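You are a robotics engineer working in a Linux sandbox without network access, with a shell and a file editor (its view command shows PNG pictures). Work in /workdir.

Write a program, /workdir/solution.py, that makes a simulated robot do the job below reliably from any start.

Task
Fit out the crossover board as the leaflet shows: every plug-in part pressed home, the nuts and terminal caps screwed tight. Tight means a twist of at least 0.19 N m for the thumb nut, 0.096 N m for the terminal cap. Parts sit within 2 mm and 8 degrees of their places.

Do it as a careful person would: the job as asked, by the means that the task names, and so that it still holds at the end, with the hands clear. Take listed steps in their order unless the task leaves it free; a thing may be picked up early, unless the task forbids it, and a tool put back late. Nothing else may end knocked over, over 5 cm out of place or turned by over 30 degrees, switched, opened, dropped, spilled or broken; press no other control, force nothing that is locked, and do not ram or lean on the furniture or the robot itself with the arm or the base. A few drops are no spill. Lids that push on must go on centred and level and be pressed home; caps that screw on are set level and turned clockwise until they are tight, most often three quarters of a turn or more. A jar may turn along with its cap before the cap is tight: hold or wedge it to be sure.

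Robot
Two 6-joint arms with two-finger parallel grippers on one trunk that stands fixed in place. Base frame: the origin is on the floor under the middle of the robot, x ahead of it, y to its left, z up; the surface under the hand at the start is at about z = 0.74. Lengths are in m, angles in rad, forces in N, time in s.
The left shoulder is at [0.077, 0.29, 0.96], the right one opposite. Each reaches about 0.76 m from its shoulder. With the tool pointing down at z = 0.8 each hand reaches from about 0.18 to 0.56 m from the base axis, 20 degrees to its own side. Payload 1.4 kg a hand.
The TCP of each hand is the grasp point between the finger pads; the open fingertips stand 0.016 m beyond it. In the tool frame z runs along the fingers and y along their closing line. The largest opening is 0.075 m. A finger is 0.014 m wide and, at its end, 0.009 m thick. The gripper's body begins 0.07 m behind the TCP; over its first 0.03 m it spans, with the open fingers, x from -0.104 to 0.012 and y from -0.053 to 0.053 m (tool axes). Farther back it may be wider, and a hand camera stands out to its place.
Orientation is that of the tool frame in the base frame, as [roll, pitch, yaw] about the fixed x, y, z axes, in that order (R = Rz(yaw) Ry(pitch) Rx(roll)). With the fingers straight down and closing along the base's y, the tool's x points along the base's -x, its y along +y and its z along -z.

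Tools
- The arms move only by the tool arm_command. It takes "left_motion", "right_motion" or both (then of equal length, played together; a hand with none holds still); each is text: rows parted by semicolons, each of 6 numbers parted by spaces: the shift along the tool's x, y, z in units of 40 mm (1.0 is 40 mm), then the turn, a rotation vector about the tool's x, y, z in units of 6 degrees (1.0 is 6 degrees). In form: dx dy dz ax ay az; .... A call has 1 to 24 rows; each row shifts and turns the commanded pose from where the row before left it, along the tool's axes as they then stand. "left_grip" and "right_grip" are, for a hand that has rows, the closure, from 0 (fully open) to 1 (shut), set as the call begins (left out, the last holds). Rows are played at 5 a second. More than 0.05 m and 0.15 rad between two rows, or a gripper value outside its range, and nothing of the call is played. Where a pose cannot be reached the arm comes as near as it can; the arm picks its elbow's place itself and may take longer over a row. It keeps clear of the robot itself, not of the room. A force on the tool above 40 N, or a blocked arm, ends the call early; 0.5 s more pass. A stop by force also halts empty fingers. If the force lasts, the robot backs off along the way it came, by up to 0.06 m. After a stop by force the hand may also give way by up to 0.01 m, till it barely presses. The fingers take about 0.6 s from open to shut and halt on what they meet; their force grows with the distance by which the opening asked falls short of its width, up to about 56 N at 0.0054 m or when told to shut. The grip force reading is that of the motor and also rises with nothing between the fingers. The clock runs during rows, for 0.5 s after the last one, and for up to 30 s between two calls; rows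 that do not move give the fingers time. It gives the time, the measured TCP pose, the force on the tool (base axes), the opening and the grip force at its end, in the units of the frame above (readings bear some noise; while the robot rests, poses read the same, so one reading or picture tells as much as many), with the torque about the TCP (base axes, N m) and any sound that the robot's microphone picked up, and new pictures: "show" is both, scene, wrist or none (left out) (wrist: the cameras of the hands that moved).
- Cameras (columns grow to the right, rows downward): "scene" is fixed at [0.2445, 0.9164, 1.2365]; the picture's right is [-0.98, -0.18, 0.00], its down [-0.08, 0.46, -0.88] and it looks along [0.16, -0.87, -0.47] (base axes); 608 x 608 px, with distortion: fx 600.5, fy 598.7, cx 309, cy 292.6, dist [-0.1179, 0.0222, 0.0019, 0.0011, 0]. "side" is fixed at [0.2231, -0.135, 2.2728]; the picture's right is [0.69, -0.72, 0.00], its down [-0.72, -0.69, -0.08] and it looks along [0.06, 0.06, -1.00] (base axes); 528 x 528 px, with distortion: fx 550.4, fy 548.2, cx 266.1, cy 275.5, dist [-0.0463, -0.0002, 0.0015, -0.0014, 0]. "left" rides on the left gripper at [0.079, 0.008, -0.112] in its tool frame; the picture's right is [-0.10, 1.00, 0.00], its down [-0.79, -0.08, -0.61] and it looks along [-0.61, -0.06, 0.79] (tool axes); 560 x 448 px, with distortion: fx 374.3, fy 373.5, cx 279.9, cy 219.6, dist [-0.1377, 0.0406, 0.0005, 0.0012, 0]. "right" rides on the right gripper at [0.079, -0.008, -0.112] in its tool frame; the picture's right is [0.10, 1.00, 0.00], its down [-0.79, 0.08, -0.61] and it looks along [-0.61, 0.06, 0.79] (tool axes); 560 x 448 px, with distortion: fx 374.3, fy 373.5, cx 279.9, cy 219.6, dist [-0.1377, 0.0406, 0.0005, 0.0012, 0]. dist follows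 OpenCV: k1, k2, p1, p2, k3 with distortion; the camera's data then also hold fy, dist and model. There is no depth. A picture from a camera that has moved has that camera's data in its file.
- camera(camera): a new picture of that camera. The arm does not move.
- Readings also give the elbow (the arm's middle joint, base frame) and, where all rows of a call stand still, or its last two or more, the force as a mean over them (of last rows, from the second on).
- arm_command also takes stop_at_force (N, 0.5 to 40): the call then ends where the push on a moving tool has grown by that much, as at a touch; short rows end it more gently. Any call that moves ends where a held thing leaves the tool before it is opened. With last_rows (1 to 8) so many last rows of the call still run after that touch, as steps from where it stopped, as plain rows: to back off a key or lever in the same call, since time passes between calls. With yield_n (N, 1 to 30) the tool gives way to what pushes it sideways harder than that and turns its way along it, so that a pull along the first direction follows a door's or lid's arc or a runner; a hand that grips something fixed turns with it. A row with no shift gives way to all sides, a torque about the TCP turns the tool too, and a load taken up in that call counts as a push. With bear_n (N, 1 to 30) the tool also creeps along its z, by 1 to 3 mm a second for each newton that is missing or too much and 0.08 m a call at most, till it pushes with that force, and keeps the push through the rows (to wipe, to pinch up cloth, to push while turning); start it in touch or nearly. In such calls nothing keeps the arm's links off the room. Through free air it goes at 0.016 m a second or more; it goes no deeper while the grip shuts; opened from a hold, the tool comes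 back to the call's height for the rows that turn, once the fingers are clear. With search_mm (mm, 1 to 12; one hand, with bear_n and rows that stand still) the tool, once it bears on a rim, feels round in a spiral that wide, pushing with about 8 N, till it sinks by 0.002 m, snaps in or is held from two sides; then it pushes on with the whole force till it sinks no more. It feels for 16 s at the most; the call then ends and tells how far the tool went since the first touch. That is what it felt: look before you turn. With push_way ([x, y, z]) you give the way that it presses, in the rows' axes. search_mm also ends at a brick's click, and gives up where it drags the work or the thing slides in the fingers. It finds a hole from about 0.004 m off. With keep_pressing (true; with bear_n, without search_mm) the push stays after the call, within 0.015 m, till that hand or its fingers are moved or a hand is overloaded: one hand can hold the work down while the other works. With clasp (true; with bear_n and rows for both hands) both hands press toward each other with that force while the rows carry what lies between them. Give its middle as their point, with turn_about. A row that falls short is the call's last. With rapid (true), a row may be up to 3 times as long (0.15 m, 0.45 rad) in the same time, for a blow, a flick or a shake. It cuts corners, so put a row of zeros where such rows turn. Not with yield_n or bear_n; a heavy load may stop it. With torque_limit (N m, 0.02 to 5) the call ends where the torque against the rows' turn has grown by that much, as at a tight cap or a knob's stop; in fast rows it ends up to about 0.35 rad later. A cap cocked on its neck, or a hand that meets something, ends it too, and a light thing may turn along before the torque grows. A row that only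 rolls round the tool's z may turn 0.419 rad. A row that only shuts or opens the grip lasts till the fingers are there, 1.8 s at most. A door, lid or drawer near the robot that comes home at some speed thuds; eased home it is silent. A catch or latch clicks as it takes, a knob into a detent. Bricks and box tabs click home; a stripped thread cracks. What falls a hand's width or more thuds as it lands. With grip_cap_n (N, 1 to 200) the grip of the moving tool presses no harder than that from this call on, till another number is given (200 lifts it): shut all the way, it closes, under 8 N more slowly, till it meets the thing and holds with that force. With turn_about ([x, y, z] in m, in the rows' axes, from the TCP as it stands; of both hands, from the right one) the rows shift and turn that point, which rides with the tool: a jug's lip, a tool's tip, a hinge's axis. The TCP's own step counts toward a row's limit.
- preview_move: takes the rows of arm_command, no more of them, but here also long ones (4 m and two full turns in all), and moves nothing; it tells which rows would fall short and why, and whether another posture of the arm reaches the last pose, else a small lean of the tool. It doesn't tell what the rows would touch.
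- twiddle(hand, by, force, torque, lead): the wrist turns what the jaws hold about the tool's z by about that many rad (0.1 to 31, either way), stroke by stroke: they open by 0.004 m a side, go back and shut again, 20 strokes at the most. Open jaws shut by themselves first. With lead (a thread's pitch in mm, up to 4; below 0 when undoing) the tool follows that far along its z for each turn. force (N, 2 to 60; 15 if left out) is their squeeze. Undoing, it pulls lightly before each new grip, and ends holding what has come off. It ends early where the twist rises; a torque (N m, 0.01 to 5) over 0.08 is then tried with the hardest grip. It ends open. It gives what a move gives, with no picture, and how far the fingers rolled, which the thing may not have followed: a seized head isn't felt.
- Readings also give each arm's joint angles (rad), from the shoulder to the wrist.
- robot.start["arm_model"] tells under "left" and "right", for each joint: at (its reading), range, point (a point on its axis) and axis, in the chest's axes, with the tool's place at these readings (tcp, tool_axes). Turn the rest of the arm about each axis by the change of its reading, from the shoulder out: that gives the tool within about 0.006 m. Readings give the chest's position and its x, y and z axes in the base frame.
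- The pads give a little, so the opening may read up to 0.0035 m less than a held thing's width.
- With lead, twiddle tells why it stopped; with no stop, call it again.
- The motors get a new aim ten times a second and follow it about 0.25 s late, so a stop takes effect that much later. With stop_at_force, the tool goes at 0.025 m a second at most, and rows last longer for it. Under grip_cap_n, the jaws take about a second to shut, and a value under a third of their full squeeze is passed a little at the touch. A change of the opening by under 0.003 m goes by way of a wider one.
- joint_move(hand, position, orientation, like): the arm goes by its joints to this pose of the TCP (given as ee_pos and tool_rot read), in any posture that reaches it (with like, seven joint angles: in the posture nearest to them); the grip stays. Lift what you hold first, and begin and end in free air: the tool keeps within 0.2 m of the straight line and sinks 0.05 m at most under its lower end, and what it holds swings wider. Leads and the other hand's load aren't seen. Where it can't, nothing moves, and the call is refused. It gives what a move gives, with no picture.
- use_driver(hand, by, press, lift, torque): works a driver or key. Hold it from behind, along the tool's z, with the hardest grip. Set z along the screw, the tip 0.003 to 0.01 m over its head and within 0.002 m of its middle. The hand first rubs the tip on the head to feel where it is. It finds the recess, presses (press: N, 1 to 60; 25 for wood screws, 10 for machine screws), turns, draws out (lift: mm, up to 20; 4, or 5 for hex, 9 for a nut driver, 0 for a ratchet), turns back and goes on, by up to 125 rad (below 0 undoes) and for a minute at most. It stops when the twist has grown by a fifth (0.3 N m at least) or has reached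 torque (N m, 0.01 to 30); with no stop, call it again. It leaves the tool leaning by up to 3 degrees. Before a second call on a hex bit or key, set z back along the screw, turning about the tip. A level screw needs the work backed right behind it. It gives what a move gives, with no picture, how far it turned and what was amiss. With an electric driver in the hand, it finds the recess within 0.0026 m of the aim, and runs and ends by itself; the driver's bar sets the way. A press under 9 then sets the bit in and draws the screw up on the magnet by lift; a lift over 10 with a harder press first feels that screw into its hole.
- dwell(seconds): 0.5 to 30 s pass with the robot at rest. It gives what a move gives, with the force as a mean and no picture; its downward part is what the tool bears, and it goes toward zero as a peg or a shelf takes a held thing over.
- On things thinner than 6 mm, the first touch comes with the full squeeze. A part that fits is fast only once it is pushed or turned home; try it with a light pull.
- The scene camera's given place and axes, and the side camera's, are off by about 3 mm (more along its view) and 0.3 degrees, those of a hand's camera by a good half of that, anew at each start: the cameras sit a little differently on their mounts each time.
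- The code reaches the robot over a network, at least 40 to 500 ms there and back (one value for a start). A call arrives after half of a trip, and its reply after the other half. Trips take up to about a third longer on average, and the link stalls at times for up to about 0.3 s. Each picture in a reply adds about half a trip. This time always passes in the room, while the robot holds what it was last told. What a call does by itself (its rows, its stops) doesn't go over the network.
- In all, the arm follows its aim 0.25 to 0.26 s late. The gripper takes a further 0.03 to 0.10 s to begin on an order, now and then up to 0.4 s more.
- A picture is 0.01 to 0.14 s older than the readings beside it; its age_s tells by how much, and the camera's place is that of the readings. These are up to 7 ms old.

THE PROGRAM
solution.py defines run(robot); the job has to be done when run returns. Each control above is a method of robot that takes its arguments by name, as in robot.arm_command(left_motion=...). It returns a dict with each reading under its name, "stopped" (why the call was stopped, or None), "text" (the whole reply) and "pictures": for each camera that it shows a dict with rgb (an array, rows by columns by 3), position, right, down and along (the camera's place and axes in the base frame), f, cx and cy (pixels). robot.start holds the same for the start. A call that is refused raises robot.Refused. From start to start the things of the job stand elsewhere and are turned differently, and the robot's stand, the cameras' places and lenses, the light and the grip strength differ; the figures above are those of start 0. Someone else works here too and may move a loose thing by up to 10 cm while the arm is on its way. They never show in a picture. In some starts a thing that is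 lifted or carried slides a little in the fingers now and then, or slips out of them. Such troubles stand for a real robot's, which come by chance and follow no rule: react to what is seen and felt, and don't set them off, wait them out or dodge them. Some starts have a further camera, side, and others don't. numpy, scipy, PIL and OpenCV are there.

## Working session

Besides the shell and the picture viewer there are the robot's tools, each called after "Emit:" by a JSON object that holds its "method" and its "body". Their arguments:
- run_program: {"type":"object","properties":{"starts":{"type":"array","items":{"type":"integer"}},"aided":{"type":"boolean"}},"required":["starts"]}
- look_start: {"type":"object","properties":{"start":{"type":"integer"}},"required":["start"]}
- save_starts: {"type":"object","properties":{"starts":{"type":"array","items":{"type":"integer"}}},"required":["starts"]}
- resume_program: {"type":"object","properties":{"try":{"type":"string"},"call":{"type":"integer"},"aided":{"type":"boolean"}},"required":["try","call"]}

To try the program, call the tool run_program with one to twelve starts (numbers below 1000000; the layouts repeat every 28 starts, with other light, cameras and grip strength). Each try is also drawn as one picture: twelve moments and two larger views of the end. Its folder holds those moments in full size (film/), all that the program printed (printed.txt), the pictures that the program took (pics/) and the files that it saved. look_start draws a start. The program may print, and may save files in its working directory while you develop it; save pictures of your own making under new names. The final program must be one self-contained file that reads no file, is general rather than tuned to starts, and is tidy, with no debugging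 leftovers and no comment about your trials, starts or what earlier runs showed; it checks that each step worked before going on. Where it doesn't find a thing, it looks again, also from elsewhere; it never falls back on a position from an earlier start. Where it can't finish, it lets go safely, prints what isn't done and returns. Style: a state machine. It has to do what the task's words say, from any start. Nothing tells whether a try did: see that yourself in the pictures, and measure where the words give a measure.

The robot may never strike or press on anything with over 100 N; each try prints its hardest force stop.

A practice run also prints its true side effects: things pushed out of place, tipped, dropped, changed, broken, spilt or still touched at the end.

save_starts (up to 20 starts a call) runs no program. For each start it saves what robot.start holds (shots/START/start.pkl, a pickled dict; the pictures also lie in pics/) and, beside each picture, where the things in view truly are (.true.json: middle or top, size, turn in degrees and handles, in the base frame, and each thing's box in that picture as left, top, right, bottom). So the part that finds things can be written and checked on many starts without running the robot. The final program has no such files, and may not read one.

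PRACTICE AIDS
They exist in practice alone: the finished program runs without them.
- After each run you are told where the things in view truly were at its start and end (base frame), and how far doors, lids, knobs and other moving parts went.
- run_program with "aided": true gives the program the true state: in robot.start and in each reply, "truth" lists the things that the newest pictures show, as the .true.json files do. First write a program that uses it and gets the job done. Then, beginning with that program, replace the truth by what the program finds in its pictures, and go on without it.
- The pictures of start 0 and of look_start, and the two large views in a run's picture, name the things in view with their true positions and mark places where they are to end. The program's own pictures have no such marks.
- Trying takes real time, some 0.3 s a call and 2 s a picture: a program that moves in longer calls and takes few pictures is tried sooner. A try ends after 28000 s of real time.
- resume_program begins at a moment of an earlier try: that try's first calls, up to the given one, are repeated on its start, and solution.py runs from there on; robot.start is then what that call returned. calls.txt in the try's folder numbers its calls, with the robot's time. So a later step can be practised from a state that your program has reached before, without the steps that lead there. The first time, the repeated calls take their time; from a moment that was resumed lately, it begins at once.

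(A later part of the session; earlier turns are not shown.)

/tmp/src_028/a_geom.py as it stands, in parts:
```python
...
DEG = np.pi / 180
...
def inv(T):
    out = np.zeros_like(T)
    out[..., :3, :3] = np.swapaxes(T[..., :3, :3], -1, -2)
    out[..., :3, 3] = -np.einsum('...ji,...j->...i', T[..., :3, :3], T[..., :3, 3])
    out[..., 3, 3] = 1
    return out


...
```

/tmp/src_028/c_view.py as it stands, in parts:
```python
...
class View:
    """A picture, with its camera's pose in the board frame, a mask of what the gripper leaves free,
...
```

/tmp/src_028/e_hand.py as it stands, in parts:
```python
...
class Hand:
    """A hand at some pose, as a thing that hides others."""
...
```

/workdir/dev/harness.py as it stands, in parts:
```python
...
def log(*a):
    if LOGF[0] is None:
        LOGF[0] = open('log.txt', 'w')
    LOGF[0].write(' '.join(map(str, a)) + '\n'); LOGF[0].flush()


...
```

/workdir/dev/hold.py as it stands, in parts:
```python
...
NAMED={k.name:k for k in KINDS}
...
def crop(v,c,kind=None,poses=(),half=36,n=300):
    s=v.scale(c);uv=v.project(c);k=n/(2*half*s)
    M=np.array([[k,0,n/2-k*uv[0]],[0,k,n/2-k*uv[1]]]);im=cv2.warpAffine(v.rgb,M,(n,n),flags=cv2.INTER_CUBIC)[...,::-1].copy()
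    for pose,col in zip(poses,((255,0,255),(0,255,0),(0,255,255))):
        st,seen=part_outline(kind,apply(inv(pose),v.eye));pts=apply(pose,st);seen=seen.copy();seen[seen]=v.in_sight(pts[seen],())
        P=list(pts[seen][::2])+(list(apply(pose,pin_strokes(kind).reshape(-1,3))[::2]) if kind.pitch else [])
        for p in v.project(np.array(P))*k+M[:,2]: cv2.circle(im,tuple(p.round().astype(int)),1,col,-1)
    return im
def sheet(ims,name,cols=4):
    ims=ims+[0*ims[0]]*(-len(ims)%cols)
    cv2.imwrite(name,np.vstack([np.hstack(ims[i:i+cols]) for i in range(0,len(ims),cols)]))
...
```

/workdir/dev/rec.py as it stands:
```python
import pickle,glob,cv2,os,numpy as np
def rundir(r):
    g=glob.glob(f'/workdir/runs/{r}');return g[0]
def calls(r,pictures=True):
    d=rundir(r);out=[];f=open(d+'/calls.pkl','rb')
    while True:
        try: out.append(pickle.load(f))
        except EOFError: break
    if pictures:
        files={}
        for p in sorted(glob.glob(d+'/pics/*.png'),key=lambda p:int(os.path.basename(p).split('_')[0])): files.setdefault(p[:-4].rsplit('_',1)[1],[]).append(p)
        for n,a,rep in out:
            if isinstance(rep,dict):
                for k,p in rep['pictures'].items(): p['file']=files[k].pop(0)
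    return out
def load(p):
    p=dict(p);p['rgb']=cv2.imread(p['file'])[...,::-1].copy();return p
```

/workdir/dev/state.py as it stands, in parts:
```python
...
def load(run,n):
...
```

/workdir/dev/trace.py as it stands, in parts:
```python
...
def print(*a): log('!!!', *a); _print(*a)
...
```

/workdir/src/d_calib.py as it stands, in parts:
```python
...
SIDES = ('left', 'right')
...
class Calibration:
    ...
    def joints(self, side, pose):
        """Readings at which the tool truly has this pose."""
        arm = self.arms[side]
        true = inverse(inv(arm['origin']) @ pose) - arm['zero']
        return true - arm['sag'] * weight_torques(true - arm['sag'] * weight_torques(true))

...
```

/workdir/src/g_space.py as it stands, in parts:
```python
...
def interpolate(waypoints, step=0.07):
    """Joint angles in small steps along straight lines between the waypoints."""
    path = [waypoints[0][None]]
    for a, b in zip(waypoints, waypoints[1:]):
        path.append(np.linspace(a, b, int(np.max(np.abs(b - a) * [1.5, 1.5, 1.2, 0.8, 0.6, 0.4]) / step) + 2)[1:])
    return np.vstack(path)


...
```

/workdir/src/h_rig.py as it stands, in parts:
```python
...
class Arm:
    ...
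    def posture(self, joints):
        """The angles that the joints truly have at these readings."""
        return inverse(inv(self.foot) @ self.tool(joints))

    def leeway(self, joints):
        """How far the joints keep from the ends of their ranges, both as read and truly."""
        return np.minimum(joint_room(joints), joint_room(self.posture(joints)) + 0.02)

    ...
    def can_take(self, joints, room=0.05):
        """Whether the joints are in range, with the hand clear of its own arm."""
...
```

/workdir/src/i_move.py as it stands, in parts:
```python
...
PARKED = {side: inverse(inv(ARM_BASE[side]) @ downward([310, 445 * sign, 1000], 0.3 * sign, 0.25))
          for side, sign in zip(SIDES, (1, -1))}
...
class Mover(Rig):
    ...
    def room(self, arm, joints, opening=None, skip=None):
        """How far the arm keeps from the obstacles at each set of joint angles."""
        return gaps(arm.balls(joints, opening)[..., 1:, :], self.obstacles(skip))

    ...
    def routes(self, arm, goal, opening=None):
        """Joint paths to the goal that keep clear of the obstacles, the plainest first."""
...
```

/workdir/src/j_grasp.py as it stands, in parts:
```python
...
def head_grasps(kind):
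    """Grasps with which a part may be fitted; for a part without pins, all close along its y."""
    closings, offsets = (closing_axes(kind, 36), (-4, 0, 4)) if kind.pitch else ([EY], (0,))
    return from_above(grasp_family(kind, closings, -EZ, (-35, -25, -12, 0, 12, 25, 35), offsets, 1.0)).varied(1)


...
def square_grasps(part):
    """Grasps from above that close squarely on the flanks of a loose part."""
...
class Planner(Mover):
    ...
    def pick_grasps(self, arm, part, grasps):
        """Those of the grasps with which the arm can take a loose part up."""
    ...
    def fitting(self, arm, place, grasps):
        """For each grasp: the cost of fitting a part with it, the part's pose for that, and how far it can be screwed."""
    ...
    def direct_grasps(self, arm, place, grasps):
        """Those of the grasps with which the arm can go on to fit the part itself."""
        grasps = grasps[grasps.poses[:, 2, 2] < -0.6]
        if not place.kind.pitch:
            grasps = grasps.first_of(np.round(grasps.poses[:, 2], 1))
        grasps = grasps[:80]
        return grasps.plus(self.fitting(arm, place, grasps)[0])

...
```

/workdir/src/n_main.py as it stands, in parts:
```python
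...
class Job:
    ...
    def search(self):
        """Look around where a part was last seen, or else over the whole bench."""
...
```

```bash
cd /workdir; cat > dev/t90.py <<'E'
import sys,time;sys.path[:0]=['/workdir/dev','/workdir/src']
import state
from n_main import *
np.set_printoptions(precision=2,suppress=True,linewidth=200)
for run,n in (('031_start1','135best_way'),('031_start7','143best_way')):
  m=state.load(run,n);part,place=m.args
  for s in SIDES: print(s,m.calibration.arms[s]['zero']/DEG)
  print('base',inv(m.calibration.arms['base'])[:3,3])
  for arm in m.arms:
    G=square_grasps(part);P=m.pick_grasps(arm,part,G)
    print(arm.side,len(G),len(P),np.unique((P.poses[:,2,2]).round(2),return_counts=True))
    H=head_grasps(place.kind);c,po,sp=m.fitting(arm,place,H)
    print('  fit',H.poses[:,2,2],c,sp)
    if len(P):
      D=m.direct_grasps(arm,place,P);print('  direct',D.poses[:,2,2],D.cost)
E
python dev/t90.py; sed -n 20,62p runs/031_start1/log.txt | cut -c1-170
```

```text
left [ 0.32 -0.13  0.19  0.11  1.68 -1.53]
right [-0.09  0.04 -0.01  1.1  -0.52  5.11]
base [449.31  19.52 755.4 ]
left 1037 0 (array([], dtype=float64), array([], dtype=int64))
  fit [-1.   -0.98 -0.98 -0.91 -0.91 -0.82] [ 5.53 10.9   2.84   inf  3.44  4.19] [1.7  0.79 3.53 0.   3.27 3.14]
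right 1037 333 (array([-1.  , -0.98, -0.94, -0.87, -0.77]), array([144,  76,  50,  42,  21]))
  fit [-1.   -0.98 -0.98 -0.91 -0.91 -0.82] [  inf   inf   inf   inf   inf 10.29] [0.   0.   0.   0.   0.   1.05]
  direct [-0.77 -0.77 -0.77] [12.33 12.67 12.68]
left [ 0.42  0.49  0.71  1.92  0.58 -0.43]
right [-0.33 -0.17 -0.15  0.39 -1.26 -1.36]
base [500.17  19.7  755.03]
left 1032 0 (array([], dtype=float64), array([], dtype=int64))
  fit [-1.   -0.98 -0.98 -0.91 -0.91 -0.82] [ inf  inf 4.95  inf 4.02 4.55] [0.   0.   2.09 0.   2.62 2.75]
right 1032 0 (array([], dtype=float64), array([], dtype=int64))
  fit [-1.   -0.98 -0.98 -0.91 -0.91 -0.82] [inf inf inf inf inf inf] [0. 0. 0. 0. 0. 0.]
    touch #57 aim [-0.7, 0.2, -0.0] got [-0.8, 0.8, 0.2] z 9.5 TRUE [1.4, -1.4, 0.9] yaw -6 tilt 0 vs 0
    touch #58 aim [-0.8, 0.8, 0.2] got [-0.0, 1.7, 0.3] z -1.0 TRUE [1.7, -1.2, 1.4] yaw -6 tilt 0 vs 0
    release right off [0.3, 1.5, -0.7] tool x [-0.54, -0.54, -0.64] z [0.45, 0.45, -0.77]
    seen large  True 1 0.67 0.43 [0.2, 0.0, 0.4] h 0.0 TRUE [1.6, 0.5, 0.5] yaw -6 tilt 0 vs 0
#61 t149 cpu12 LOCATE medium coil
    measure medium coil 2 True [139.6, -374.3, -5.1] up [0.01, 0.02, 1.0] score 1.03 rough 
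    measure medium coil 3 True [140.4, -374.3, -5.2] up [-0.08, -0.04, 1.0] score 1.08  
#64 t158 cpu14 PICK 
    pick right closing [-0.97, -0.26, 0.0] z [-0.09, 0.35, -0.93] at [1.3, -4.9, 13.1] down -0.94
    refit #66 0.53 [-0.0, 0.5, -0.0, 0.0, -0.1, 0.0]
    took #72 right [44.0, 44.0] 43.8
    refit #73 0.65 [-0.2, -0.1, -0.3, 4.4, 0.6, -0.0]
      hold TRUE [-0.3, 0.9, 1.6] yaw -15 tilt 1 vs 6
#73 t177 cpu15 DECIDE 
#73 t177 cpu15 SET_DOWN 
    refit #74 0.66 [-0.1, 0.3, -0.3, 0.4, -0.3, -0.0]
      hold TRUE [-0.6, -0.1, 1.2] yaw -15 tilt 4 vs 1
    release right off [35.0, -100.0, -26.3] tool x [-0.93, -0.25, -0.28] z [0.26, 0.09, -0.96]
    laid [97.0, -224.0, -4.8]
#78 t188 cpu15 LOCATE medium coil
    measure medium coil 2 True [88.8, -228.1, 6.5] up [-1.0, 0.0, -0.02] score 0.91 rough 
    measure medium coil 3 True [97.1, -223.2, -6.3] up [-0.0, 0.01, 1.0] score 1.27  
#81 t196 cpu16 PICK 
    pick right closing [0.87, 0.5, -0.0] z [0.18, -0.31, -0.93] at [-2.3, 4.0, 12.1] down -0.94
    refit #83 0.74 [1.4, -2.1, 0.5, -0.3, -0.3, -0.1]
    took #89 right [44.0, 44.0] 41.9
    refit #90 0.72 [-0.4, 0.8, -0.5, -3.4, -1.9, 0.0]
      hold TRUE [-1.0, 1.6, 1.7] yaw 74 tilt 0 vs 4
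#90 t214 cpu17 DECIDE 
#90 t214 cpu17 SET_DOWN 
    refit #91 0.68 [0.1, 0.1, 0.2, -0.5, -0.0, 0.0]
      hold TRUE [-0.5, 0.7, 0.4] yaw 74 tilt 4 vs 1
    release right off [34.8, -99.0, -26.1] tool x [-0.93, -0.25, -0.28] z [0.27, 0.07, -0.96]
    laid [96.8, -223.0, -4.6]
#95 t224 cpu17 LOCATE medium coil
    measure medium coil 2 True [97.8, -222.9, -5.4] up [0.02, 0.01, 1.0] score 1.04 rough 
    measure medium coil 3 True [97.6, -223.1, -5.5] up [0.01, -0.01, 1.0] score 1.27  
#98 t232 cpu19 PICK 
    pick right closing [1.0, 0.0, 0.0] z [0.0, 0.35, -0.94] at [0.0, -4.5, 12.2] down -0.94
    refit #100 0.85 [0.8, -0.5, 0.0, 0.0, -0.0, 0.0]
    settle #106 [-1.0, 0.3, -2.2]
    took #107 right [44.0, 44.0] 43.2
    refit #108 0.84 [0.0, 0.4, 0.2, -0.3, -0.1, 0.0]
```

```bash
cd /workdir; cat > dev/t91.py <<'E'
import sys,time;sys.path[:0]=['/workdir/dev','/workdir/src']
import state
from n_main import *
np.set_printoptions(precision=2,suppress=True,linewidth=200)
m=state.load('031_start4',184)
for arm in m.arms:
    print(arm.side,arm.joints,arm.posture(arm.joints),arm.leeway(arm.joints),m.room(arm,arm.joints),arm.can_take(arm.joints[None],-0.03),m.calibration.arms[arm.side]['zero']/DEG)
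    print(len(list(m.routes(arm,PARKED[arm.side]))))
    p=interpolate([arm.joints,PARKED[arm.side]]);print(arm.can_take(p,-0.03),arm.leeway(p),m.room(arm,p))
E
python dev/t91.py; head -c 1500 dev/fake.py; python - <<'E'
import json,glob,numpy as np
P=[]
for s in range(28):
    T={}
    for f in glob.glob(f'/workdir/shots/{s}/**/*.true.json',recursive=True):
        d=json.load(open(f)); d=d if isinstance(d,list) else d.get('things',d)
        for t in d: T[(t['name'],tuple(np.round(t['centre'],3)))]=t
    c=np.array([k[1] for k in T]); print(s,len(T),c.min(0)[:2],c.max(0)[:2],end=' | ')
E
```

```text
left [0.53 0.   1.72 1.18 0.06 0.22] [0.52 0.04 1.69 1.22 0.09 0.2 ] 0.3321477000222135 30.0 [ True] [ 0.19  0.36 -0.09  3.13  1.06 -0.54]
32
[ True  True] [0.33 0.35] [30. 30.]
right [0.49 1.34 0.32 1.47 0.16 1.91] [0.49 1.38 0.21 1.53 0.2  1.94] -0.12703621381068897 1.0711524369894012 [False] [ 0.43 -0.06 -0.12  1.7   1.78  1.78]
0
[False False False False  True  True  True  True  True  True  True  True  True  True  True  True  True  True  True  True  True  True  True  True  True  True  True  True  True  True] [-0.13 -0.12 -0.11 -0.1   0.02  0.06  0.08  0.1   0.11  0.13  0.14  0.16  0.17  0.18  0.19  0.21  0.22  0.23  0.24  0.25  0.27  0.28  0.29  0.3   0.31  0.32  0.33  0.34  0.35  0.36] [ 1.07  9.11 20.67 30.   30.   30.   30.   30.   30.   30.   30.   30.   30.   30.   30.   30.   30.   30.   30.   30.   30.   30.   30.   30.   30.   30.   30.   30.   30.   30.  ]
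import sys;sys.path.insert(0,'/workdir/src')
from j_grasp import *
import pickle,time,json
np.set_printoptions(precision=2,suppress=True,linewidth=200)
class Fake:
    def __init__(s,n): s.start=pickle.load(open(f'/workdir/shots/{n}/start.pkl','rb'))
KINDS={p.kind.name:p.kind for p in PLACES}
def setboard(m,B):
    c=m.calibration;c.state[:3]=(np.array(B)-c.USUAL[:3])/c.SPREAD[:3];c.arms=c.unpack(c.state)
0 16 [ 0.274 -0.516] [0.599 0.472] | 1 16 [ 0.349 -0.417] [0.68  0.501] | 2 16 [ 0.36  -0.506] [0.674 0.501] | 3 16 [ 0.273 -0.32 ] [0.64  0.517] | 4 16 [ 0.316 -0.529] [0.62  0.346] | 5 16 [ 0.325 -0.6  ] [0.618 0.427] | 6 16 [ 0.265 -0.53 ] [0.706 0.41 ] | 7 16 [ 0.375 -0.424] [0.709 0.511] | 8 16 [ 0.328 -0.476] [0.633 0.503] | 9 16 [ 0.215 -0.4  ] [0.539 0.597] | 10 16 [ 0.253 -0.375] [0.511 0.646] | 11 16 [ 0.266 -0.457] [0.633 0.491] | 12 16 [ 0.259 -0.366] [0.617 0.511] | 13 16 [ 0.274 -0.487] [0.557 0.391] | 14 16 [ 0.219 -0.48 ] [0.525 0.495] | 15 16 [ 0.278 -0.407] [0.674 0.504] | 16 16 [ 0.324 -0.26 ] [0.63  0.618] | 17 16 [ 0.347 -0.424] [0.655 0.464] | 18 16 [ 0.374 -0.376] [0.699 0.59 ] | 19 16 [ 0.281 -0.347] [0.57  0.521] | 20 16 [ 0.324 -0.326] [0.69  0.587] | 21 16 [ 0.264 -0.532] [0.604 0.425] | 22 16 [ 0.298 -0.491] [0.634 0.452] | 23 16 [ 0.215 -0.36 ] [0.549 0.579] | 24 16 [ 0.273 -0.504] [0.571 0.456] | 25 16 [ 0.268 -0.341] [0.558 0.562] | 26 16 [ 0.232 -0.501] [0.483 0.514] | 27 16 [ 0.331 -0.308] [0.624 0.501] | 
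```

```bash
cd /workdir; grep -n -B26 -A14 -m1 '!!!' runs/031_start10/log.txt | cut -c1-200
```

```text
171-    seen red te True 1 0.7 0.77 [-0.4, 0.2, -0.1] h 0.0 
172-#312 t973 cpu21 LOCATE black terminal cap
173-    anchor #312 left [2.0, -5.0, -8.0, -0.0, -2.0, -6.0]
174-    measure black terminal cap 2 True [50.0, -289.9, -7.3] up [0.01, -0.0, 1.0] score 1.59  
175-#316 t981 cpu21 PICK 
176-    pick right closing [0.87, 0.5, 0.0] z [-0.0, 0.01, -1.0] at [0.0, -0.1, 11.6] down -1.0
177-    refit #317 0.83 [-0.6, 0.1, -0.0, -0.1, -0.0, -0.1]
178-    settle #322 [2.0, 0.6, 0.6]
179-    took #327 right [21.0, 21.0] 19.3
180-    refit #328 0.51 [-0.7, 1.2, 0.4, 1.6, 0.8, -0.0]
181-      hold 
182-#328 t996 cpu22 DECIDE 
183-#328 t996 cpu22 FIT 
184-    refit #330 0.49 [-0.1, 0.2, 0.3, 2.2, 1.2, -0.0]
185-      hold 
186-    hover right learned True trim [-0.1, 0.0, 0.1, 0.0, 0.0, -0.0] tool z [-0.01, 0.02, -1.0]
187-    touch #331 aim [0.0, 0.0, 0.0] got [4.1, -1.4, 0.6] z 7.6 
188-    touch #332 aim [-2.0, 0.7, -0.3] got [3.2, 1.4, -0.4] z 7.5 
189-    touch #333 aim [-3.7, 0.1, -0.1] got [3.0, 1.4, -0.1] z 7.6 
190-    touch #334 aim [-4.2, -0.7, -0.1] got [0.4, -0.7, 0.3] z 7.5 
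191-    touch #335 aim [-4.7, 0.2, -0.2] got [-1.0, -0.5, 0.2] z 8.0 
192-    touch #336 aim [-4.0, 1.5, -0.3] got [0.6, 1.5, -0.2] z 7.6 
193-    touch #337 aim [-5.4, 0.8, -0.2] got [0.6, 1.5, -0.0] z 7.4 
194-    touch #338 aim [-3.7, -2.5, -0.2] got [0.4, -3.0, -0.1] z 7.9 
195-    touch #339 aim [-5.7, 0.7, -0.1] got [-0.8, -0.2, 0.1] z 7.6 
196-    touch #340 aim [-6.5, 1.0, -0.1] got [-0.9, 1.2, 0.2] z 7.7 
197:!!! FIT: the black terminal cap does not go in
198-#340 t1042 cpu22 RECOVER 
199-#342 t1045 cpu22 EXAMINE 
200-    short #344 right 6.6 [-4.0, 13.0, -18.0, 9.0, -4.0, 0.0]
201-    refit #345 0.57 [1.0, -1.9, 0.1, 1.3, 0.6, -0.0]
202-      hold 
203-    refit #345 0.55 [-2.6, 2.0, 7.8, 1.3, 0.6, -0.0]
204-    examined [1.0, -1.9, 0.1, 1.3, 0.6, -0.0]
205-#345 t1052 cpu23 DECIDE 
206-#345 t1052 cpu23 FIT 
207-    short #348 right 6.1 [-4.0, 7.0, -15.0, 13.0, 6.0, -2.0]
208-    refit #349 0.49 [0.7, -1.9, 1.4, 0.1, -0.1, 0.0]
209-      hold 
210-    hover right learned True trim [-0.1, 0.2, -0.1, 0.0, 0.0, 0.1] tool z [-0.06, 0.08, -1.0]
211-    touch #350 aim [0.0, 0.0, 0.0] got [2.2, -1.7, 0.5] z 9.4 
```

```bash
cd /workdir; python - <<'E'
import glob,re
for f in sorted(glob.glob('runs/0[23]*/log.txt')):
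    cur=None;out=[]
    for l in open(f):
        m=re.search(r'LOCATE (.*)',l)
        if m: cur=m.group(1).strip();z=[]
        if cur and ('cap' in cur.split() or 'nut' in cur):
            m=re.search(r'touch.* z (\S+)',l)
            if m: z.append(float(m.group(1)))
            if 'release' in l or '!!! FIT' in l:
                if z: out.append((cur[:3],z[-4:],'ok' if 'release' in l else 'X'));z=[]
    if out: print(f[5:-8],out[:9])
E
sed -n 150,171p runs/031_start10/log.txt | cut -c1-200; cat dev/hold.py
```

```text
024_start14 [('thu', [4.1], 'ok'), ('thu', [8.6, 5.0], 'ok'), ('thu', [4.8], 'ok'), ('red', [3.2], 'ok'), ('bla', [1.8], 'ok')]
024_start2 [('thu', [5.1], 'ok'), ('thu', [5.5], 'ok'), ('thu', [9.1, 5.7], 'ok'), ('red', [10.4, 10.6, 10.7, 4.4], 'ok'), ('bla', [2.6], 'ok')]
024_start23 [('thu', [9.2, 8.6, 8.8, 5.5], 'ok'), ('thu', [4.4], 'ok'), ('thu', [8.6, 5.0], 'ok'), ('red', [2.5], 'ok'), ('bla', [9.8, 5.0], 'ok')]
024_start26 [('thu', [5.6], 'ok'), ('thu', [6.1], 'ok'), ('thu', [4.6], 'ok'), ('red', [2.3], 'ok'), ('bla', [6.1, 5.9], 'ok')]
024_start3 [('thu', [7.4, 4.0], 'ok'), ('thu', [5.3], 'ok'), ('thu', [7.7, 7.7, 4.1], 'ok'), ('red', [1.9], 'ok'), ('bla', [1.5], 'ok')]
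024_start9 [('thu', [5.5], 'ok'), ('thu', [6.4], 'ok'), ('thu', [5.6], 'ok'), ('red', [2.9], 'ok'), ('bla', [5.4], 'ok')]
027_start14 [('thu', [5.5], 'ok')]
027_start2 [('thu', [5.1], 'ok')]
027_start23 [('thu', [4.7], 'ok')]
027_start26 [('thu', [5.4], 'ok')]
027_start3 [('thu', [6.9], 'ok')]
027_start5 [('thu', [8.5, 5.1], 'ok')]
031_start10 [('thu', [8.7, 5.3], 'ok'), ('thu', [5.4], 'ok'), ('thu', [9.5, 6.1], 'ok'), ('red', [10.7, 5.7], 'ok'), ('bla', [7.4, 7.9, 7.6, 7.7], 'X'), ('bla', [9.1, 9.0, 9.1, 9.0], 'X'), ('bla', [8.5, 8.6, 8.3, 8.6], 'X'), ('bla', [8.4, 8.7, 8.7, 8.7], 'X'), ('bla', [10.2, 10.1, 10.1, 10.0], 'X')]
031_start11 [('thu', [4.6], 'ok'), ('thu', [5.8], 'ok'), ('thu', [7.2, 7.4, -2.0], 'ok'), ('red', [3.0], 'ok'), ('bla', [2.8], 'ok')]
031_start4 [('thu', [4.5], 'ok'), ('thu', [4.7], 'ok')]
031_start6 [('thu', [4.1], 'ok'), ('thu', [8.3, 8.1, 7.9, 5.0], 'ok'), ('red', [7.0, 2.0], 'ok'), ('bla', [0.8], 'ok')]
    pick right closing [-1.0, 0.0, 0.0] z [0.0, 0.0, -1.0] at [0.0, -0.0, 11.6] down -1.0
    refit #274 0.84 [0.8, -0.6, -0.1, 0.2, 0.2, -0.0]
    took #281 right [21.0, 21.0] 19.5
    refit #282 0.8 [0.1, -0.8, 0.5, 9.0, 0.2, -0.0]
      hold 
#282 t868 cpu21 DECIDE 
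#282 t868 cpu21 FIT 
    refit #283 0.8 [0.2, -0.5, 0.6, 2.1, 0.2, -0.0]
      hold 
    hover right learned True trim [-0.4, 0.1, -0.1, -0.0, 0.0, -0.0] tool z [0.14, -0.07, -0.99]
    touch #284 aim [0.0, 0.0, 0.0] got [-3.8, -0.5, -0.3] z 10.7 
    touch #285 aim [2.0, 0.3, 0.1] got [0.4, -0.1, 0.2] z 5.7 
    swing #286 right 60.0 got 59.8 z 27.2 tilt -0.98 op 19.5 
    release right off [-0.3, -1.4, 5.3] tool x [0.13, -0.97, 0.19] z [0.03, -0.19, -0.98]
    seen red te True 1 0.76 0.78 [0.3, -0.4, -1.2] h 5.7 
#289 t888 cpu21 TIGHTEN red terminal cap
    swing #297 left 202.5 got 202.3 z 27.2 tilt -1.0 op 20.2 
    swing #307 left 202.5 got 63.7 z 24.1 tilt -1.0 op 20.3 stopped
    swing #309 left 40.0 got 66.0 z 24.1 tilt -1.0 op 19.5 stopped
    swing #310 left 40.0 got 66.1 z 24.1 tilt -1.0 op 19.5 stopped
      wrench #310 True 0.25 F 52.5
    seen red te True 1 0.7 0.77 [-0.4, 0.2, -0.1] h 0.0 
import sys;sys.path[:0]=['/workdir/dev','/workdir/src']
from rec import calls,load
from n_main import *
import pickle
np.set_printoptions(precision=1,suppress=True,linewidth=200)
NAMED={k.name:k for k in KINDS}
def holds(run,kinds=None):
    C=calls(run);C=[c for c in C if isinstance(c[2],dict)];f=open(f'/workdir/runs/{run}/holds.pkl','rb');out=[]
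    while True:
        try: h=pickle.load(f)
        except EOFError: break
        h['kind']=NAMED[h['kind']];h['run']=run
        if kinds and h['kind'] not in kinds: continue
        h['pic']=C[h['seq'][0]][2]['pictures'][h['seq'][1]];out.append(h)
    return out,C
def view_of(h):
    v=View(load(h['pic']),h['view']);v.free=hand_mask(v,h['mount'],h['opening']+2);v.hands=[Hand(*x) for x in h['hands']];return v
def crop(v,c,kind=None,poses=(),half=36,n=300):
    s=v.scale(c);uv=v.project(c);k=n/(2*half*s)
    M=np.array([[k,0,n/2-k*uv[0]],[0,k,n/2-k*uv[1]]]);im=cv2.warpAffine(v.rgb,M,(n,n),flags=cv2.INTER_CUBIC)[...,::-1].copy()
    for pose,col in zip(poses,((255,0,255),(0,255,0),(0,255,255))):
        st,seen=part_outline(kind,apply(inv(pose),v.eye));pts=apply(pose,st);seen=seen.copy();seen[seen]=v.in_sight(pts[seen],())
        P=list(pts[seen][::2])+(list(apply(pose,pin_strokes(kind).reshape(-1,3))[::2]) if kind.pitch else [])
        for p in v.project(np.array(P))*k+M[:,2]: cv2.circle(im,tuple(p.round().astype(int)),1,col,-1)
    return im
def sheet(ims,name,cols=4):
    ims=ims+[0*ims[0]]*(-len(ims)%cols)
    cv2.imwrite(name,np.vstack([np.hstack(ims[i:i+cols]) for i in range(0,len(ims),cols)]))
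if __name__=='__main__':
    ims=[]
    for run in sys.argv[2:]:
        for h in holds(run,[k for k in KINDS if sys.argv[1] in k.name])[0]:
            v=view_of(h);P=h['tool']@h['post'];im=crop(v,P[:3,3],h['kind'],[P]);cv2.putText(im,f"{run[9:]} #{h['n']} {h['support']:.2f}",(3,14),0,0.5,(0,255,255),1);ims.append(im)
    sheet(ims[:20],'/workdir/dev/t.png',5)
```

```bash
cd /workdir; cat > dev/fv.py <<'E'
import sys;sys.path[:0]=['/workdir/dev','/workdir/src']
from hold import *
def fits(run):
    C=[c for c in calls(run) if isinstance(c[2],dict)];f=open(f'/workdir/runs/{run}/fits.pkl','rb');out=[]
    while True:
        try: h=pickle.load(f)
        except EOFError: break
        h['kind']=NAMED[h['kind']];h['run']=run
        if h['seq']: h['pic']=C[h['seq'][0]][2]['pictures'][h['seq'][1]];out.append(h)
    return out
def fview(h):
    p=load(h['pic']);v=View(p,h['view']);v.free=np.unpackbits(h['free']).reshape(v.rgb.shape[:2]);v.hands=[Hand(*x) for x in h['hands']];return v
if __name__=='__main__':
    ims=[]
    for h in fits(sys.argv[1]):
        if int(sys.argv[2])<=h['n']<=int(sys.argv[3]):
            v=fview(h);im=crop(v,h['post'][:3,3],h['kind'],[h['prior'],h['post']],half=28)
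            if 'g' in sys.argv[4:]: im=(255*(im/255)**0.5).astype(np.uint8)
            cv2.putText(im,f"#{h['n']} {h['support']:.2f}",(3,14),0,0.5,(0,255,255),1);ims.append(im)
    sheet(ims[:15],'/workdir/dev/t.png',5)
E
python dev/fv.py 031_start10 270 400 g
```

```text
(no output)
```

View /workdir/dev/t.png

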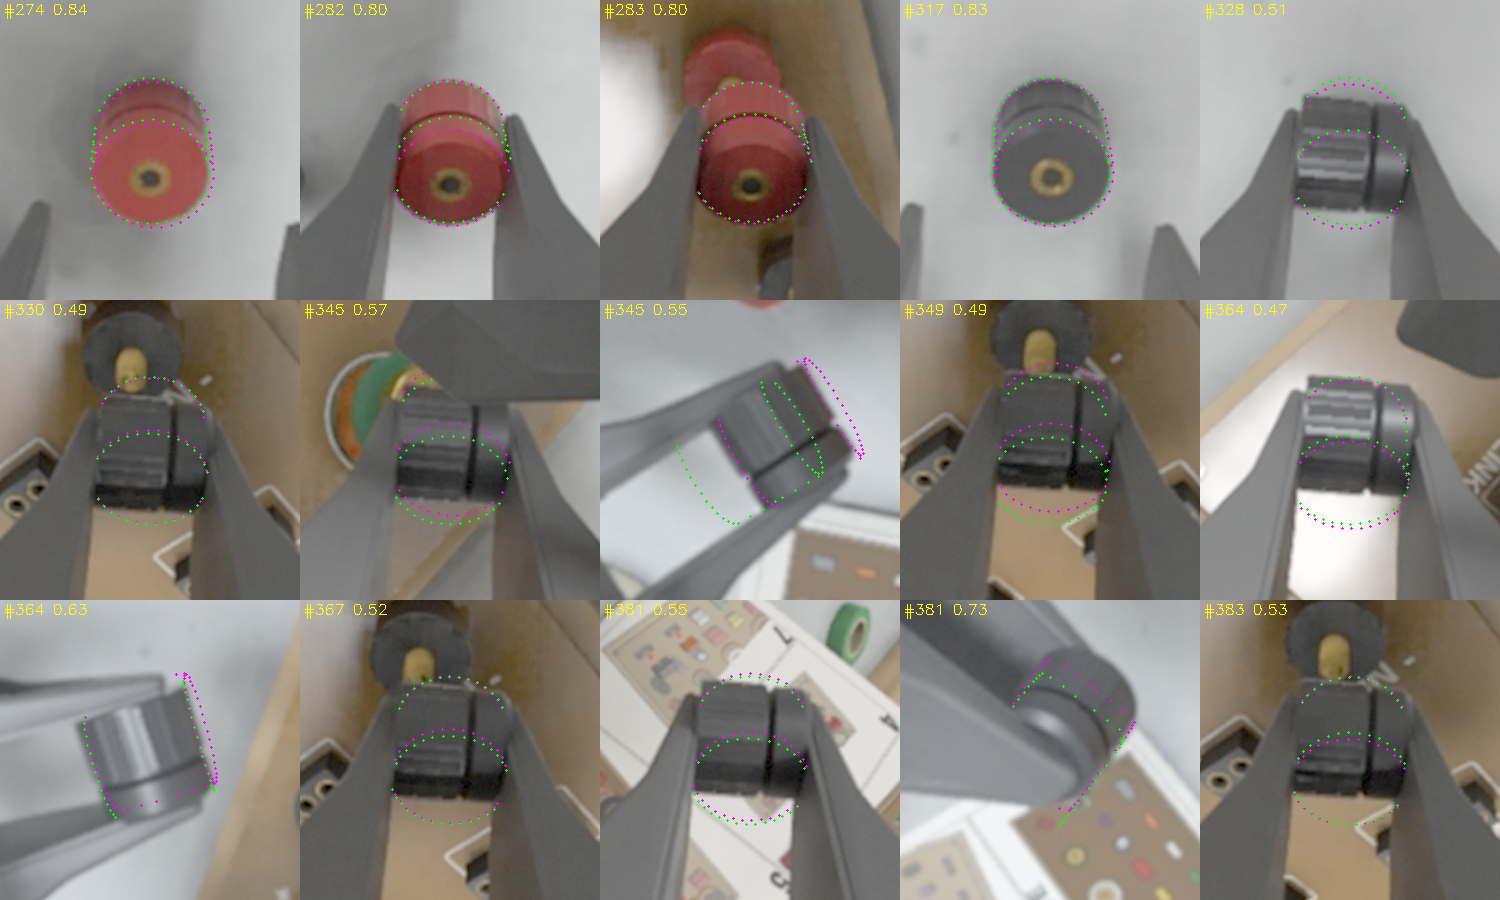

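```bash
cd /workdir; cat dev/t63.py; python dev/t63.py 031_start10 316 329 black | cut -c1-220
```

```text
import sys;sys.path[:0]=['/workdir/dev','/workdir/src']
from rec import calls
import numpy as np
C=[c for c in calls(sys.argv[1]) if isinstance(c[2],dict)]
for k in range(int(sys.argv[2]),int(sys.argv[3])):
    n,a,r=C[k]
    if n=='camera': continue
    t=[t for t in r.get('truth',[]) if sys.argv[4] in t['name']]
    t=t[0] if t else {}
    f=lambda v,n=0:np.round(np.array(v),n).tolist()
    print(k,n[:4],'L',f(np.array(r['left_ee_pos'])*1e3),round(r['left_grip_width']*1e3,1),f(r['left_wrist_force']),'R',f(np.array(r['right_ee_pos'])*1e3),round(r['right_grip_width']*1e3,1),f(r['right_wrist_force']),t.get('centre'),t.get('yaw'),t.get('tilt'),{x:round(v,2) for x,v in a.items() if 'grip' in x},list(r['pictures']))
316 arm_ L [310.0, 445.0, 1000.0] 35.7 [1.0, 1.0, 1.0] R [392.0, -175.0, 794.0] 74.6 [1.0, 0.0, -2.0] None None None {'right_grip': 0.0} ['right']
317 arm_ L [310.0, 445.0, 1000.0] 35.7 [0.0, 1.0, 0.0] R [396.0, -170.0, 800.0] 34.4 [-2.0, -0.0, 1.0] None None None {'right_grip': 0.53} ['right']
318 arm_ L [310.0, 445.0, 1000.0] 35.7 [2.0, 1.0, 1.0] R [402.0, -168.0, 771.0] 34.4 [-1.0, 0.0, 1.0] None None None {} []
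319 arm_ L [310.0, 445.0, 1000.0] 35.7 [0.0, -0.0, 1.0] R [394.0, -170.0, 768.0] 34.6 [0.0, 1.0, 1.0] None None None {} []
320 arm_ L [310.0, 445.0, 1000.0] 35.7 [1.0, -0.0, 0.0] R [393.0, -172.0, 766.0] 34.6 [-1.0, -0.0, 0.0] None None None {} []
321 arm_ L [310.0, 445.0, 1000.0] 35.7 [1.0, 0.0, 0.0] R [395.0, -172.0, 767.0] 34.6 [-0.0, 0.0, 0.0] None None None {} []
322 arm_ L [310.0, 445.0, 1000.0] 35.7 [-0.0, 0.0, -1.0] R [397.0, -172.0, 769.0] 34.6 [-1.0, 0.0, 0.0] None None None {} []
323 arm_ L [310.0, 445.0, 1000.0] 35.7 [2.0, 0.0, 0.0] R [394.0, -172.0, 756.0] 34.6 [1.0, -0.0, 0.0] None None None {} []
324 arm_ L [310.0, 445.0, 1000.0] 35.7 [0.0, 0.0, 1.0] R [393.0, -170.0, 757.0] 34.6 [-1.0, 0.0, 1.0] None None None {} []
325 arm_ L [310.0, 445.0, 1000.0] 35.7 [1.0, -0.0, 0.0] R [397.0, -170.0, 758.0] 34.6 [-1.0, 0.0, 1.0] None None None {} []
326 arm_ L [310.0, 445.0, 1000.0] 35.7 [2.0, 0.0, 0.0] R [399.0, -169.0, 759.0] 34.6 [-1.0, -1.0, 1.0] None None None {} []
327 arm_ L [310.0, 445.0, 1000.0] 35.7 [0.0, 1.0, 0.0] R [399.0, -170.0, 759.0] 19.3 [-2.0, 1.0, 1.0] None None None {'right_grip': 1.0, 'grip_cap_n': 200} []
328 arm_ L [310.0, 445.0, 1000.0] 35.7 [1.0, 0.0, 0.0] R [395.0, -172.0, 788.0] 19.3 [1.0, 1.0, -2.0] None None None {} ['right']
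```

```bash
cd /workdir; grep -n -B12 -A40 -m1 '!!!' runs/031_start11/log.txt | cut -c1-200
```

```text
136-#242 t696 cpu23 PICK 
137-    pick right closing [0.97, 0.26, -0.0] z [-0.0, 0.01, -1.0] at [0.0, -0.1, 14.5] down -1.0
138-    short #243 right 7.6 [7.0, -21.0, 24.0, -4.0, 5.0, -13.0]
139-    refit #243 0.74 [-0.3, 0.0, -0.1, 0.0, -0.1, 0.0]
140-    settle #247 [-1.9, -0.1, -0.4]
141-    settle #251 [-2.7, 0.4, -0.9]
142-    took #252 right [26.0, 26.0] 24.7
143-    refit #253 0.83 [0.1, -0.0, 0.0, 3.1, 0.7, -0.0]
144-      hold TRUE [-1.0, 0.1, -0.3] yaw -72 tilt 1 vs 2
145-#253 t710 cpu23 DECIDE 
146-#253 t710 cpu23 FIT 
147-    #255 [] stopped in row 7 (right hand): the held thing left the tool; the commanded pose is now the measured one
148:!!! FIT: a move was stopped in row 7 (right hand): the held thing left the tool; the commanded pose is now the measured one
149-#255 t718 cpu23 RECOVER 
150-#256 t719 cpu23 SEARCH thumb nut
151-    anchor #256 right [0.0, -2.0, 3.0, -3.0, -0.0, 0.0]
152-    stock 7 [('thumb ', [165.0, -131.0], 2.5)]
153-#268 t741 cpu25 LOCATE thumb nut
154-    measure thumb nut 2 True [165.4, -131.2, -12.3] up [0.0, 0.0, 1.0] score 1.6  
155-#270 t746 cpu25 PICK 
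156-    pick right closing [0.0, 1.0, -0.0] z [0.34, -0.0, -0.94] at [-5.6, 0.0, 15.5] down -0.94
157-    refit #271 0.75 [-0.5, -1.0, -0.2, -0.0, 0.1, -0.2]
158-    settle #276 [0.7, -0.4, 2.6]
159-    took #277 right [26.0, 26.0] 24.1
160-    refit #278 0.68 [0.4, -0.1, 0.7, 0.2, 0.6, 0.0]
161-      hold TRUE [2.4, -0.4, 3.3] yaw -42 tilt 180 vs 1
162-#278 t760 cpu25 DECIDE 
163-#278 t760 cpu25 FIT 
164-    short #279 right 9.4 [3.0, 5.0, 11.0, -9.0, -6.0, 7.0]
165-    refit #279 0.68 [0.1, -0.1, -0.6, -0.0, 1.3, -0.0]
166-      hold TRUE [-1.7, 0.9, 2.1] yaw -44 tilt 179 vs 2
167-    hover right learned True trim [-0.1, -0.1, -0.1, 0.2, 0.1, 0.0] tool z [-0.2, 0.29, -0.94]
168-    touch #280 aim [0.0, 0.0, 0.0] got [0.1, 0.8, 0.1] z 7.2 TRUE [-2.4, 1.1, 2.6] yaw -44 tilt 178 vs 0
169-    touch #281 aim [0.0, -0.9, -0.1] got [0.1, -0.6, -0.0] z 7.4 TRUE [-2.4, 0.3, 2.4] yaw -43 tilt 178 vs 0
170-    touch #282 aim [-1.5, -0.7, -0.1] got [-2.6, 0.3, -0.1] z -2.0 TRUE [-1.4, 1.0, 2.8] yaw -43 tilt 178 vs 0
171-    swing #284 right 202.5 got 202.2 z 22.5 tilt -0.93 op 24.2 
172-    release right off [-0.6, 1.3, -1.6] tool x [-0.25, 0.89, -0.38] z [0.09, -0.37, -0.93]
173-    seen thumb  True 1 0.73 0.69 [0.3, 0.2, -1.9] h -2.0 TRUE [0.0, -0.2, 1.8] yaw -66 tilt 180 vs 0
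174-#287 t791 cpu26 TIGHTEN thumb nut
175-    seen thumb  False 2 0.73 0.45 [0.0, 0.2, -3.1] h -2.0 TRUE [-0.1, -0.2, 1.8] yaw -67 tilt 180 vs 0
176-    seen thumb  False 3 0.77 0.62 [0.2, 0.2, -2.7] h -2.0 TRUE [-0.2, -0.2, 1.8] yaw -67 tilt 180 vs 0
177-!!! TIGHTEN: the thumb nut does not sit as it should
178-#292 t803 cpu26 RECOVER 
179-#293 t804 cpu26 LOCATE thumb nut
180-    measure thumb nut 2 True [66.6, -59.7, 13.8] up [-1.0, -0.0, -0.01] score 1.13 rough 
181-    measure thumb nut 3 True [55.1, -54.7, 20.2] up [-0.02, -0.01, 1.0] score 1.5  
182-#296 t811 cpu27 TIGHTEN thumb nut
183-    seen thumb  True 2 0.82 0.49 [0.1, -0.1, 0.0] h -4.3 TRUE [-0.4, -0.4, 4.2] yaw -3 tilt 180 vs 1
184-    swing #306 right 202.5 got 202.4 z 20.2 tilt -1.0 op 32.4 
185-      wrench #307 False 0.4 F 47.1
186-!!! TIGHTEN: the thumb nut does not get tight
187-#308 t842 cpu28 RECOVER 
188-#310 t845 cpu28 TIGHTEN thumb nut
```

```bash
cd /workdir; cat dev/t73.py; cat dev/rec.py; python dev/t73.py 031_start10 right 316 341 | cut -c1-200
```

```text
import sys;sys.path[:0]=['/workdir/dev','/workdir/src']
from rec import calls
from h_rig import *
np.set_printoptions(precision=2,suppress=True,linewidth=200)
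C=[c for c in calls(sys.argv[1],False) if isinstance(c[2],dict)]
side=sys.argv[2]
P=read_pose(C[0][2],side)
for k,(n,a,r) in enumerate(C[:int(sys.argv[4])]):
    if n=='joint_move' and a['hand']==side:
        P=shift(np.array(a['position'])*1e3);P[:3,:3]=Rotation.from_euler('xyz',a['orientation']).as_matrix()
    Q=[]
    if side+'_motion' in a:
        for row in a[side+'_motion'].split(';'):
            P=P@twist(np.array(row.split(),float)*ROW_UNITS);Q.append(inverse(inv(ARM_BASE[side])@P))
    if side+'_ee_pos' in r and k>=int(sys.argv[3]) and Q:
        q=inverse(inv(ARM_BASE[side])@read_pose(r,side))
        print(k,'aim',Q[-1],'got',q,'slack',np.round((Q[-1]-q)*1e3),np.array(r[side+'_wrist_force']),np.array(r[side+'_wrist_torque']))
import pickle,glob,cv2,os,numpy as np
def rundir(r):
    g=glob.glob(f'/workdir/runs/{r}');return g[0]
def calls(r,pictures=True):
    d=rundir(r);out=[];f=open(d+'/calls.pkl','rb')
    while True:
        try: out.append(pickle.load(f))
        except EOFError: break
    if pictures:
        files={}
        for p in sorted(glob.glob(d+'/pics/*.png'),key=lambda p:int(os.path.basename(p).split('_')[0])): files.setdefault(p[:-4].rsplit('_',1)[1],[]).append(p)
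        for n,a,rep in out:
            if isinstance(rep,dict):
                for k,p in rep['pictures'].items(): p['file']=files[k].pop(0)
    return out
def load(p):
    p=dict(p);p['rgb']=cv2.imread(p['file'])[...,::-1].copy();return p
316 aim [ 0.11  0.53  2.03  0.55 -0.28  1.6 ] got [ 0.11  0.53  2.04  0.55 -0.29  1.59] slack [ 5. -4. -8.  3.  2.  9.] [ 1.1  0.  -1.6] [0.   0.03 0.03]
317 aim [ 0.24  0.6   1.8   0.78 -0.02  1.29] got [ 0.24  0.59  1.82  0.77 -0.02  1.3 ] slack [ -1.  12. -23.   9.   0.  -6.] [-1.6 -0.1  1. ] [-0.01 -0.03  0.  ]
318 aim [ 0.23  0.67  1.84  0.66 -0.03  1.3 ] got [ 0.24  0.65  1.85  0.64 -0.03  1.3 ] slack [ -4.  24. -11.  27.   5.   0.] [-1.   0.1  0.7] [-0.02 -0.05  0.03]
319 aim [ 0.23  0.66  1.86  0.65 -0.03  1.3 ] got [ 0.24  0.65  1.87  0.64 -0.03  1.3 ] slack [-6. 11. -7.  6.  2. -4.] [0.2 1.  0.9] [0.03 0.   0.01]
320 aim [ 0.23  0.67  1.85  0.66 -0.03  1.3 ] got [ 0.23  0.66  1.86  0.66 -0.03  1.3 ] slack [ -6.   8. -14.   4.   2.  -3.] [-0.8 -0.4  0.1] [0.04 0.   0.  ]
321 aim [ 0.23  0.67  1.83  0.67 -0.03  1.3 ] got [ 0.23  0.66  1.85  0.67 -0.03  1.3 ] slack [ -5.   7. -16.   4.   0.  -3.] [-0.5  0.   0.1] [ 0.03 -0.03  0.01]
322 aim [ 0.23  0.68  1.81  0.68 -0.03  1.29] got [ 0.23  0.67  1.83  0.68 -0.03  1.3 ] slack [ -5.   9. -18.   4.   0.  -2.] [-1.1  0.5  0.1] [ 0.   -0.04  0.02]
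323 aim [ 0.24  0.69  1.85  0.63 -0.02  1.31] got [ 0.24  0.69  1.86  0.63 -0.02  1.3 ] slack [  2.   7. -10.   3.   4.   7.] [ 0.8 -0.5  0.4] [0.03 0.02 0.01]
324 aim [ 0.24  0.7   1.83  0.64 -0.02  1.31] got [ 0.24  0.69  1.86  0.63 -0.02  1.3 ] slack [ -1.  11. -24.   9.  -1.   6.] [-1.3  0.1  0.8] [0.03 0.02 0.02]
325 aim [ 0.24  0.7   1.82  0.66 -0.02  1.3 ] got [ 0.24  0.69  1.84  0.64 -0.02  1.3 ] slack [ -1.  10. -24.  13.   1.  -0.] [-1.3  0.1  0.7] [0.05 0.03 0.02]
326 aim [ 0.24  0.7   1.81  0.66 -0.02  1.3 ] got [ 0.24  0.7   1.83  0.65 -0.02  1.3 ] slack [ -2.   8. -19.  10.   1.  -2.] [-1.  -0.8  1.3] [-0.02  0.01  0.03]
327 aim [ 0.24  0.7   1.81  0.66 -0.02  1.3 ] got [ 0.24  0.7   1.83  0.66 -0.02  1.3 ] slack [ -2.   8. -19.   8.  -1.  -2.] [-1.5  1.2  0.8] [ 0.01 -0.04 -0.02]
328 aim [ 0.24  0.62  1.79  0.76 -0.02  1.3 ] got [ 0.24  0.62  1.81  0.75 -0.02  1.3 ] slack [ -2.  -5. -22.   7.  -1.  -3.] [ 0.6  0.7 -1.5] [0.05 0.02 0.  ]
329 aim [ 0.77  0.7   1.58  0.88 -0.05 -1.03] got [ 0.77  0.68  1.61  0.88 -0.06 -1.03] slack [ -3.  13. -26.   8.   1.  -5.] [-1.5 -1.3 -0.4] [-0.04 -0.04 -0.01]
330 aim [ 0.87  0.71  1.54  0.91 -0.06 -1.48] got [ 0.87  0.7   1.56  0.9  -0.06 -1.47] slack [ -3.  10. -23.  10.   0. -10.] [-1.1 -0.8 -0.2] [-0.01 -0.02 -0.04]
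331 aim [ 0.85  0.75  1.59  0.83 -0.11 -1.5 ] got [ 0.85  0.72  1.59  0.84 -0.11 -1.5 ] slack [ -7.  35.  -1. -13.  -5.  -4.] [-0.1  0.9  6.9] [-0.03  0.03  0.  ]
332 aim [ 0.84  0.76  1.58  0.84 -0.1  -1.49] got [ 0.85  0.72  1.58  0.85 -0.1  -1.48] slack [ -8.  37.  -2. -18.  -3.  -4.] [-0.3 -0.9  7.3] [0.01 0.   0.01]
333 aim [ 0.84  0.76  1.57  0.84 -0.11 -1.5 ] got [ 0.85  0.72  1.57  0.86 -0.1  -1.49] slack [-10.  39.  -4. -23.  -8.  -9.] [-1.2 -0.5  7. ] [0.   0.01 0.04]
334 aim [ 0.84  0.76  1.56  0.84 -0.11 -1.5 ] got [ 0.85  0.73  1.56  0.86 -0.1  -1.5 ] slack [ -8.  33.   3. -21. -10.  -6.] [-0.2 -0.3  6.6] [0.01 0.04 0.01]
335 aim [ 0.84  0.76  1.56  0.84 -0.11 -1.5 ] got [ 0.85  0.73  1.57  0.85 -0.1  -1.5 ] slack [ -8.  34.  -3. -11.  -7.  -0.] [0.5 0.7 6.5] [-0.02  0.09 -0.01]
336 aim [ 0.84  0.76  1.57  0.84 -0.11 -1.49] got [ 0.84  0.72  1.58  0.85 -0.1  -1.49] slack [ -9.  33.  -5. -13.  -8.  -3.] [-0.8 -0.6  5.6] [-0.01  0.03  0.01]
337 aim [ 0.83  0.77  1.56  0.84 -0.11 -1.5 ] got [ 0.84  0.73  1.56  0.87 -0.1  -1.49] slack [ -9.  37.  -0. -23. -11.  -7.] [-0.9  0.8  8.1] [0.02 0.04 0.  ]
338 aim [ 0.85  0.76  1.56  0.84 -0.11 -1.49] got [ 0.86  0.73  1.57  0.85 -0.1  -1.48] slack [ -7.  35.  -6.  -8. -11.  -5.] [-0.9  0.1  5.3] [-0.01  0.04  0.01]
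339 aim [ 0.83  0.76  1.56  0.84 -0.11 -1.5 ] got [ 0.84  0.73  1.56  0.86 -0.11 -1.5 ] slack [ -9.  35.  -3. -14.  -9.  -7.] [ 0.1 -1.2  6.3] [0.02 0.   0.01]
340 aim [ 0.83  0.77  1.56  0.85 -0.11 -1.51] got [ 0.84  0.73  1.56  0.86 -0.1  -1.5 ] slack [ -9.  35.  -3. -19.  -4.  -5.] [0.  1.  7.5] [-0.04  0.07 -0.02]
```

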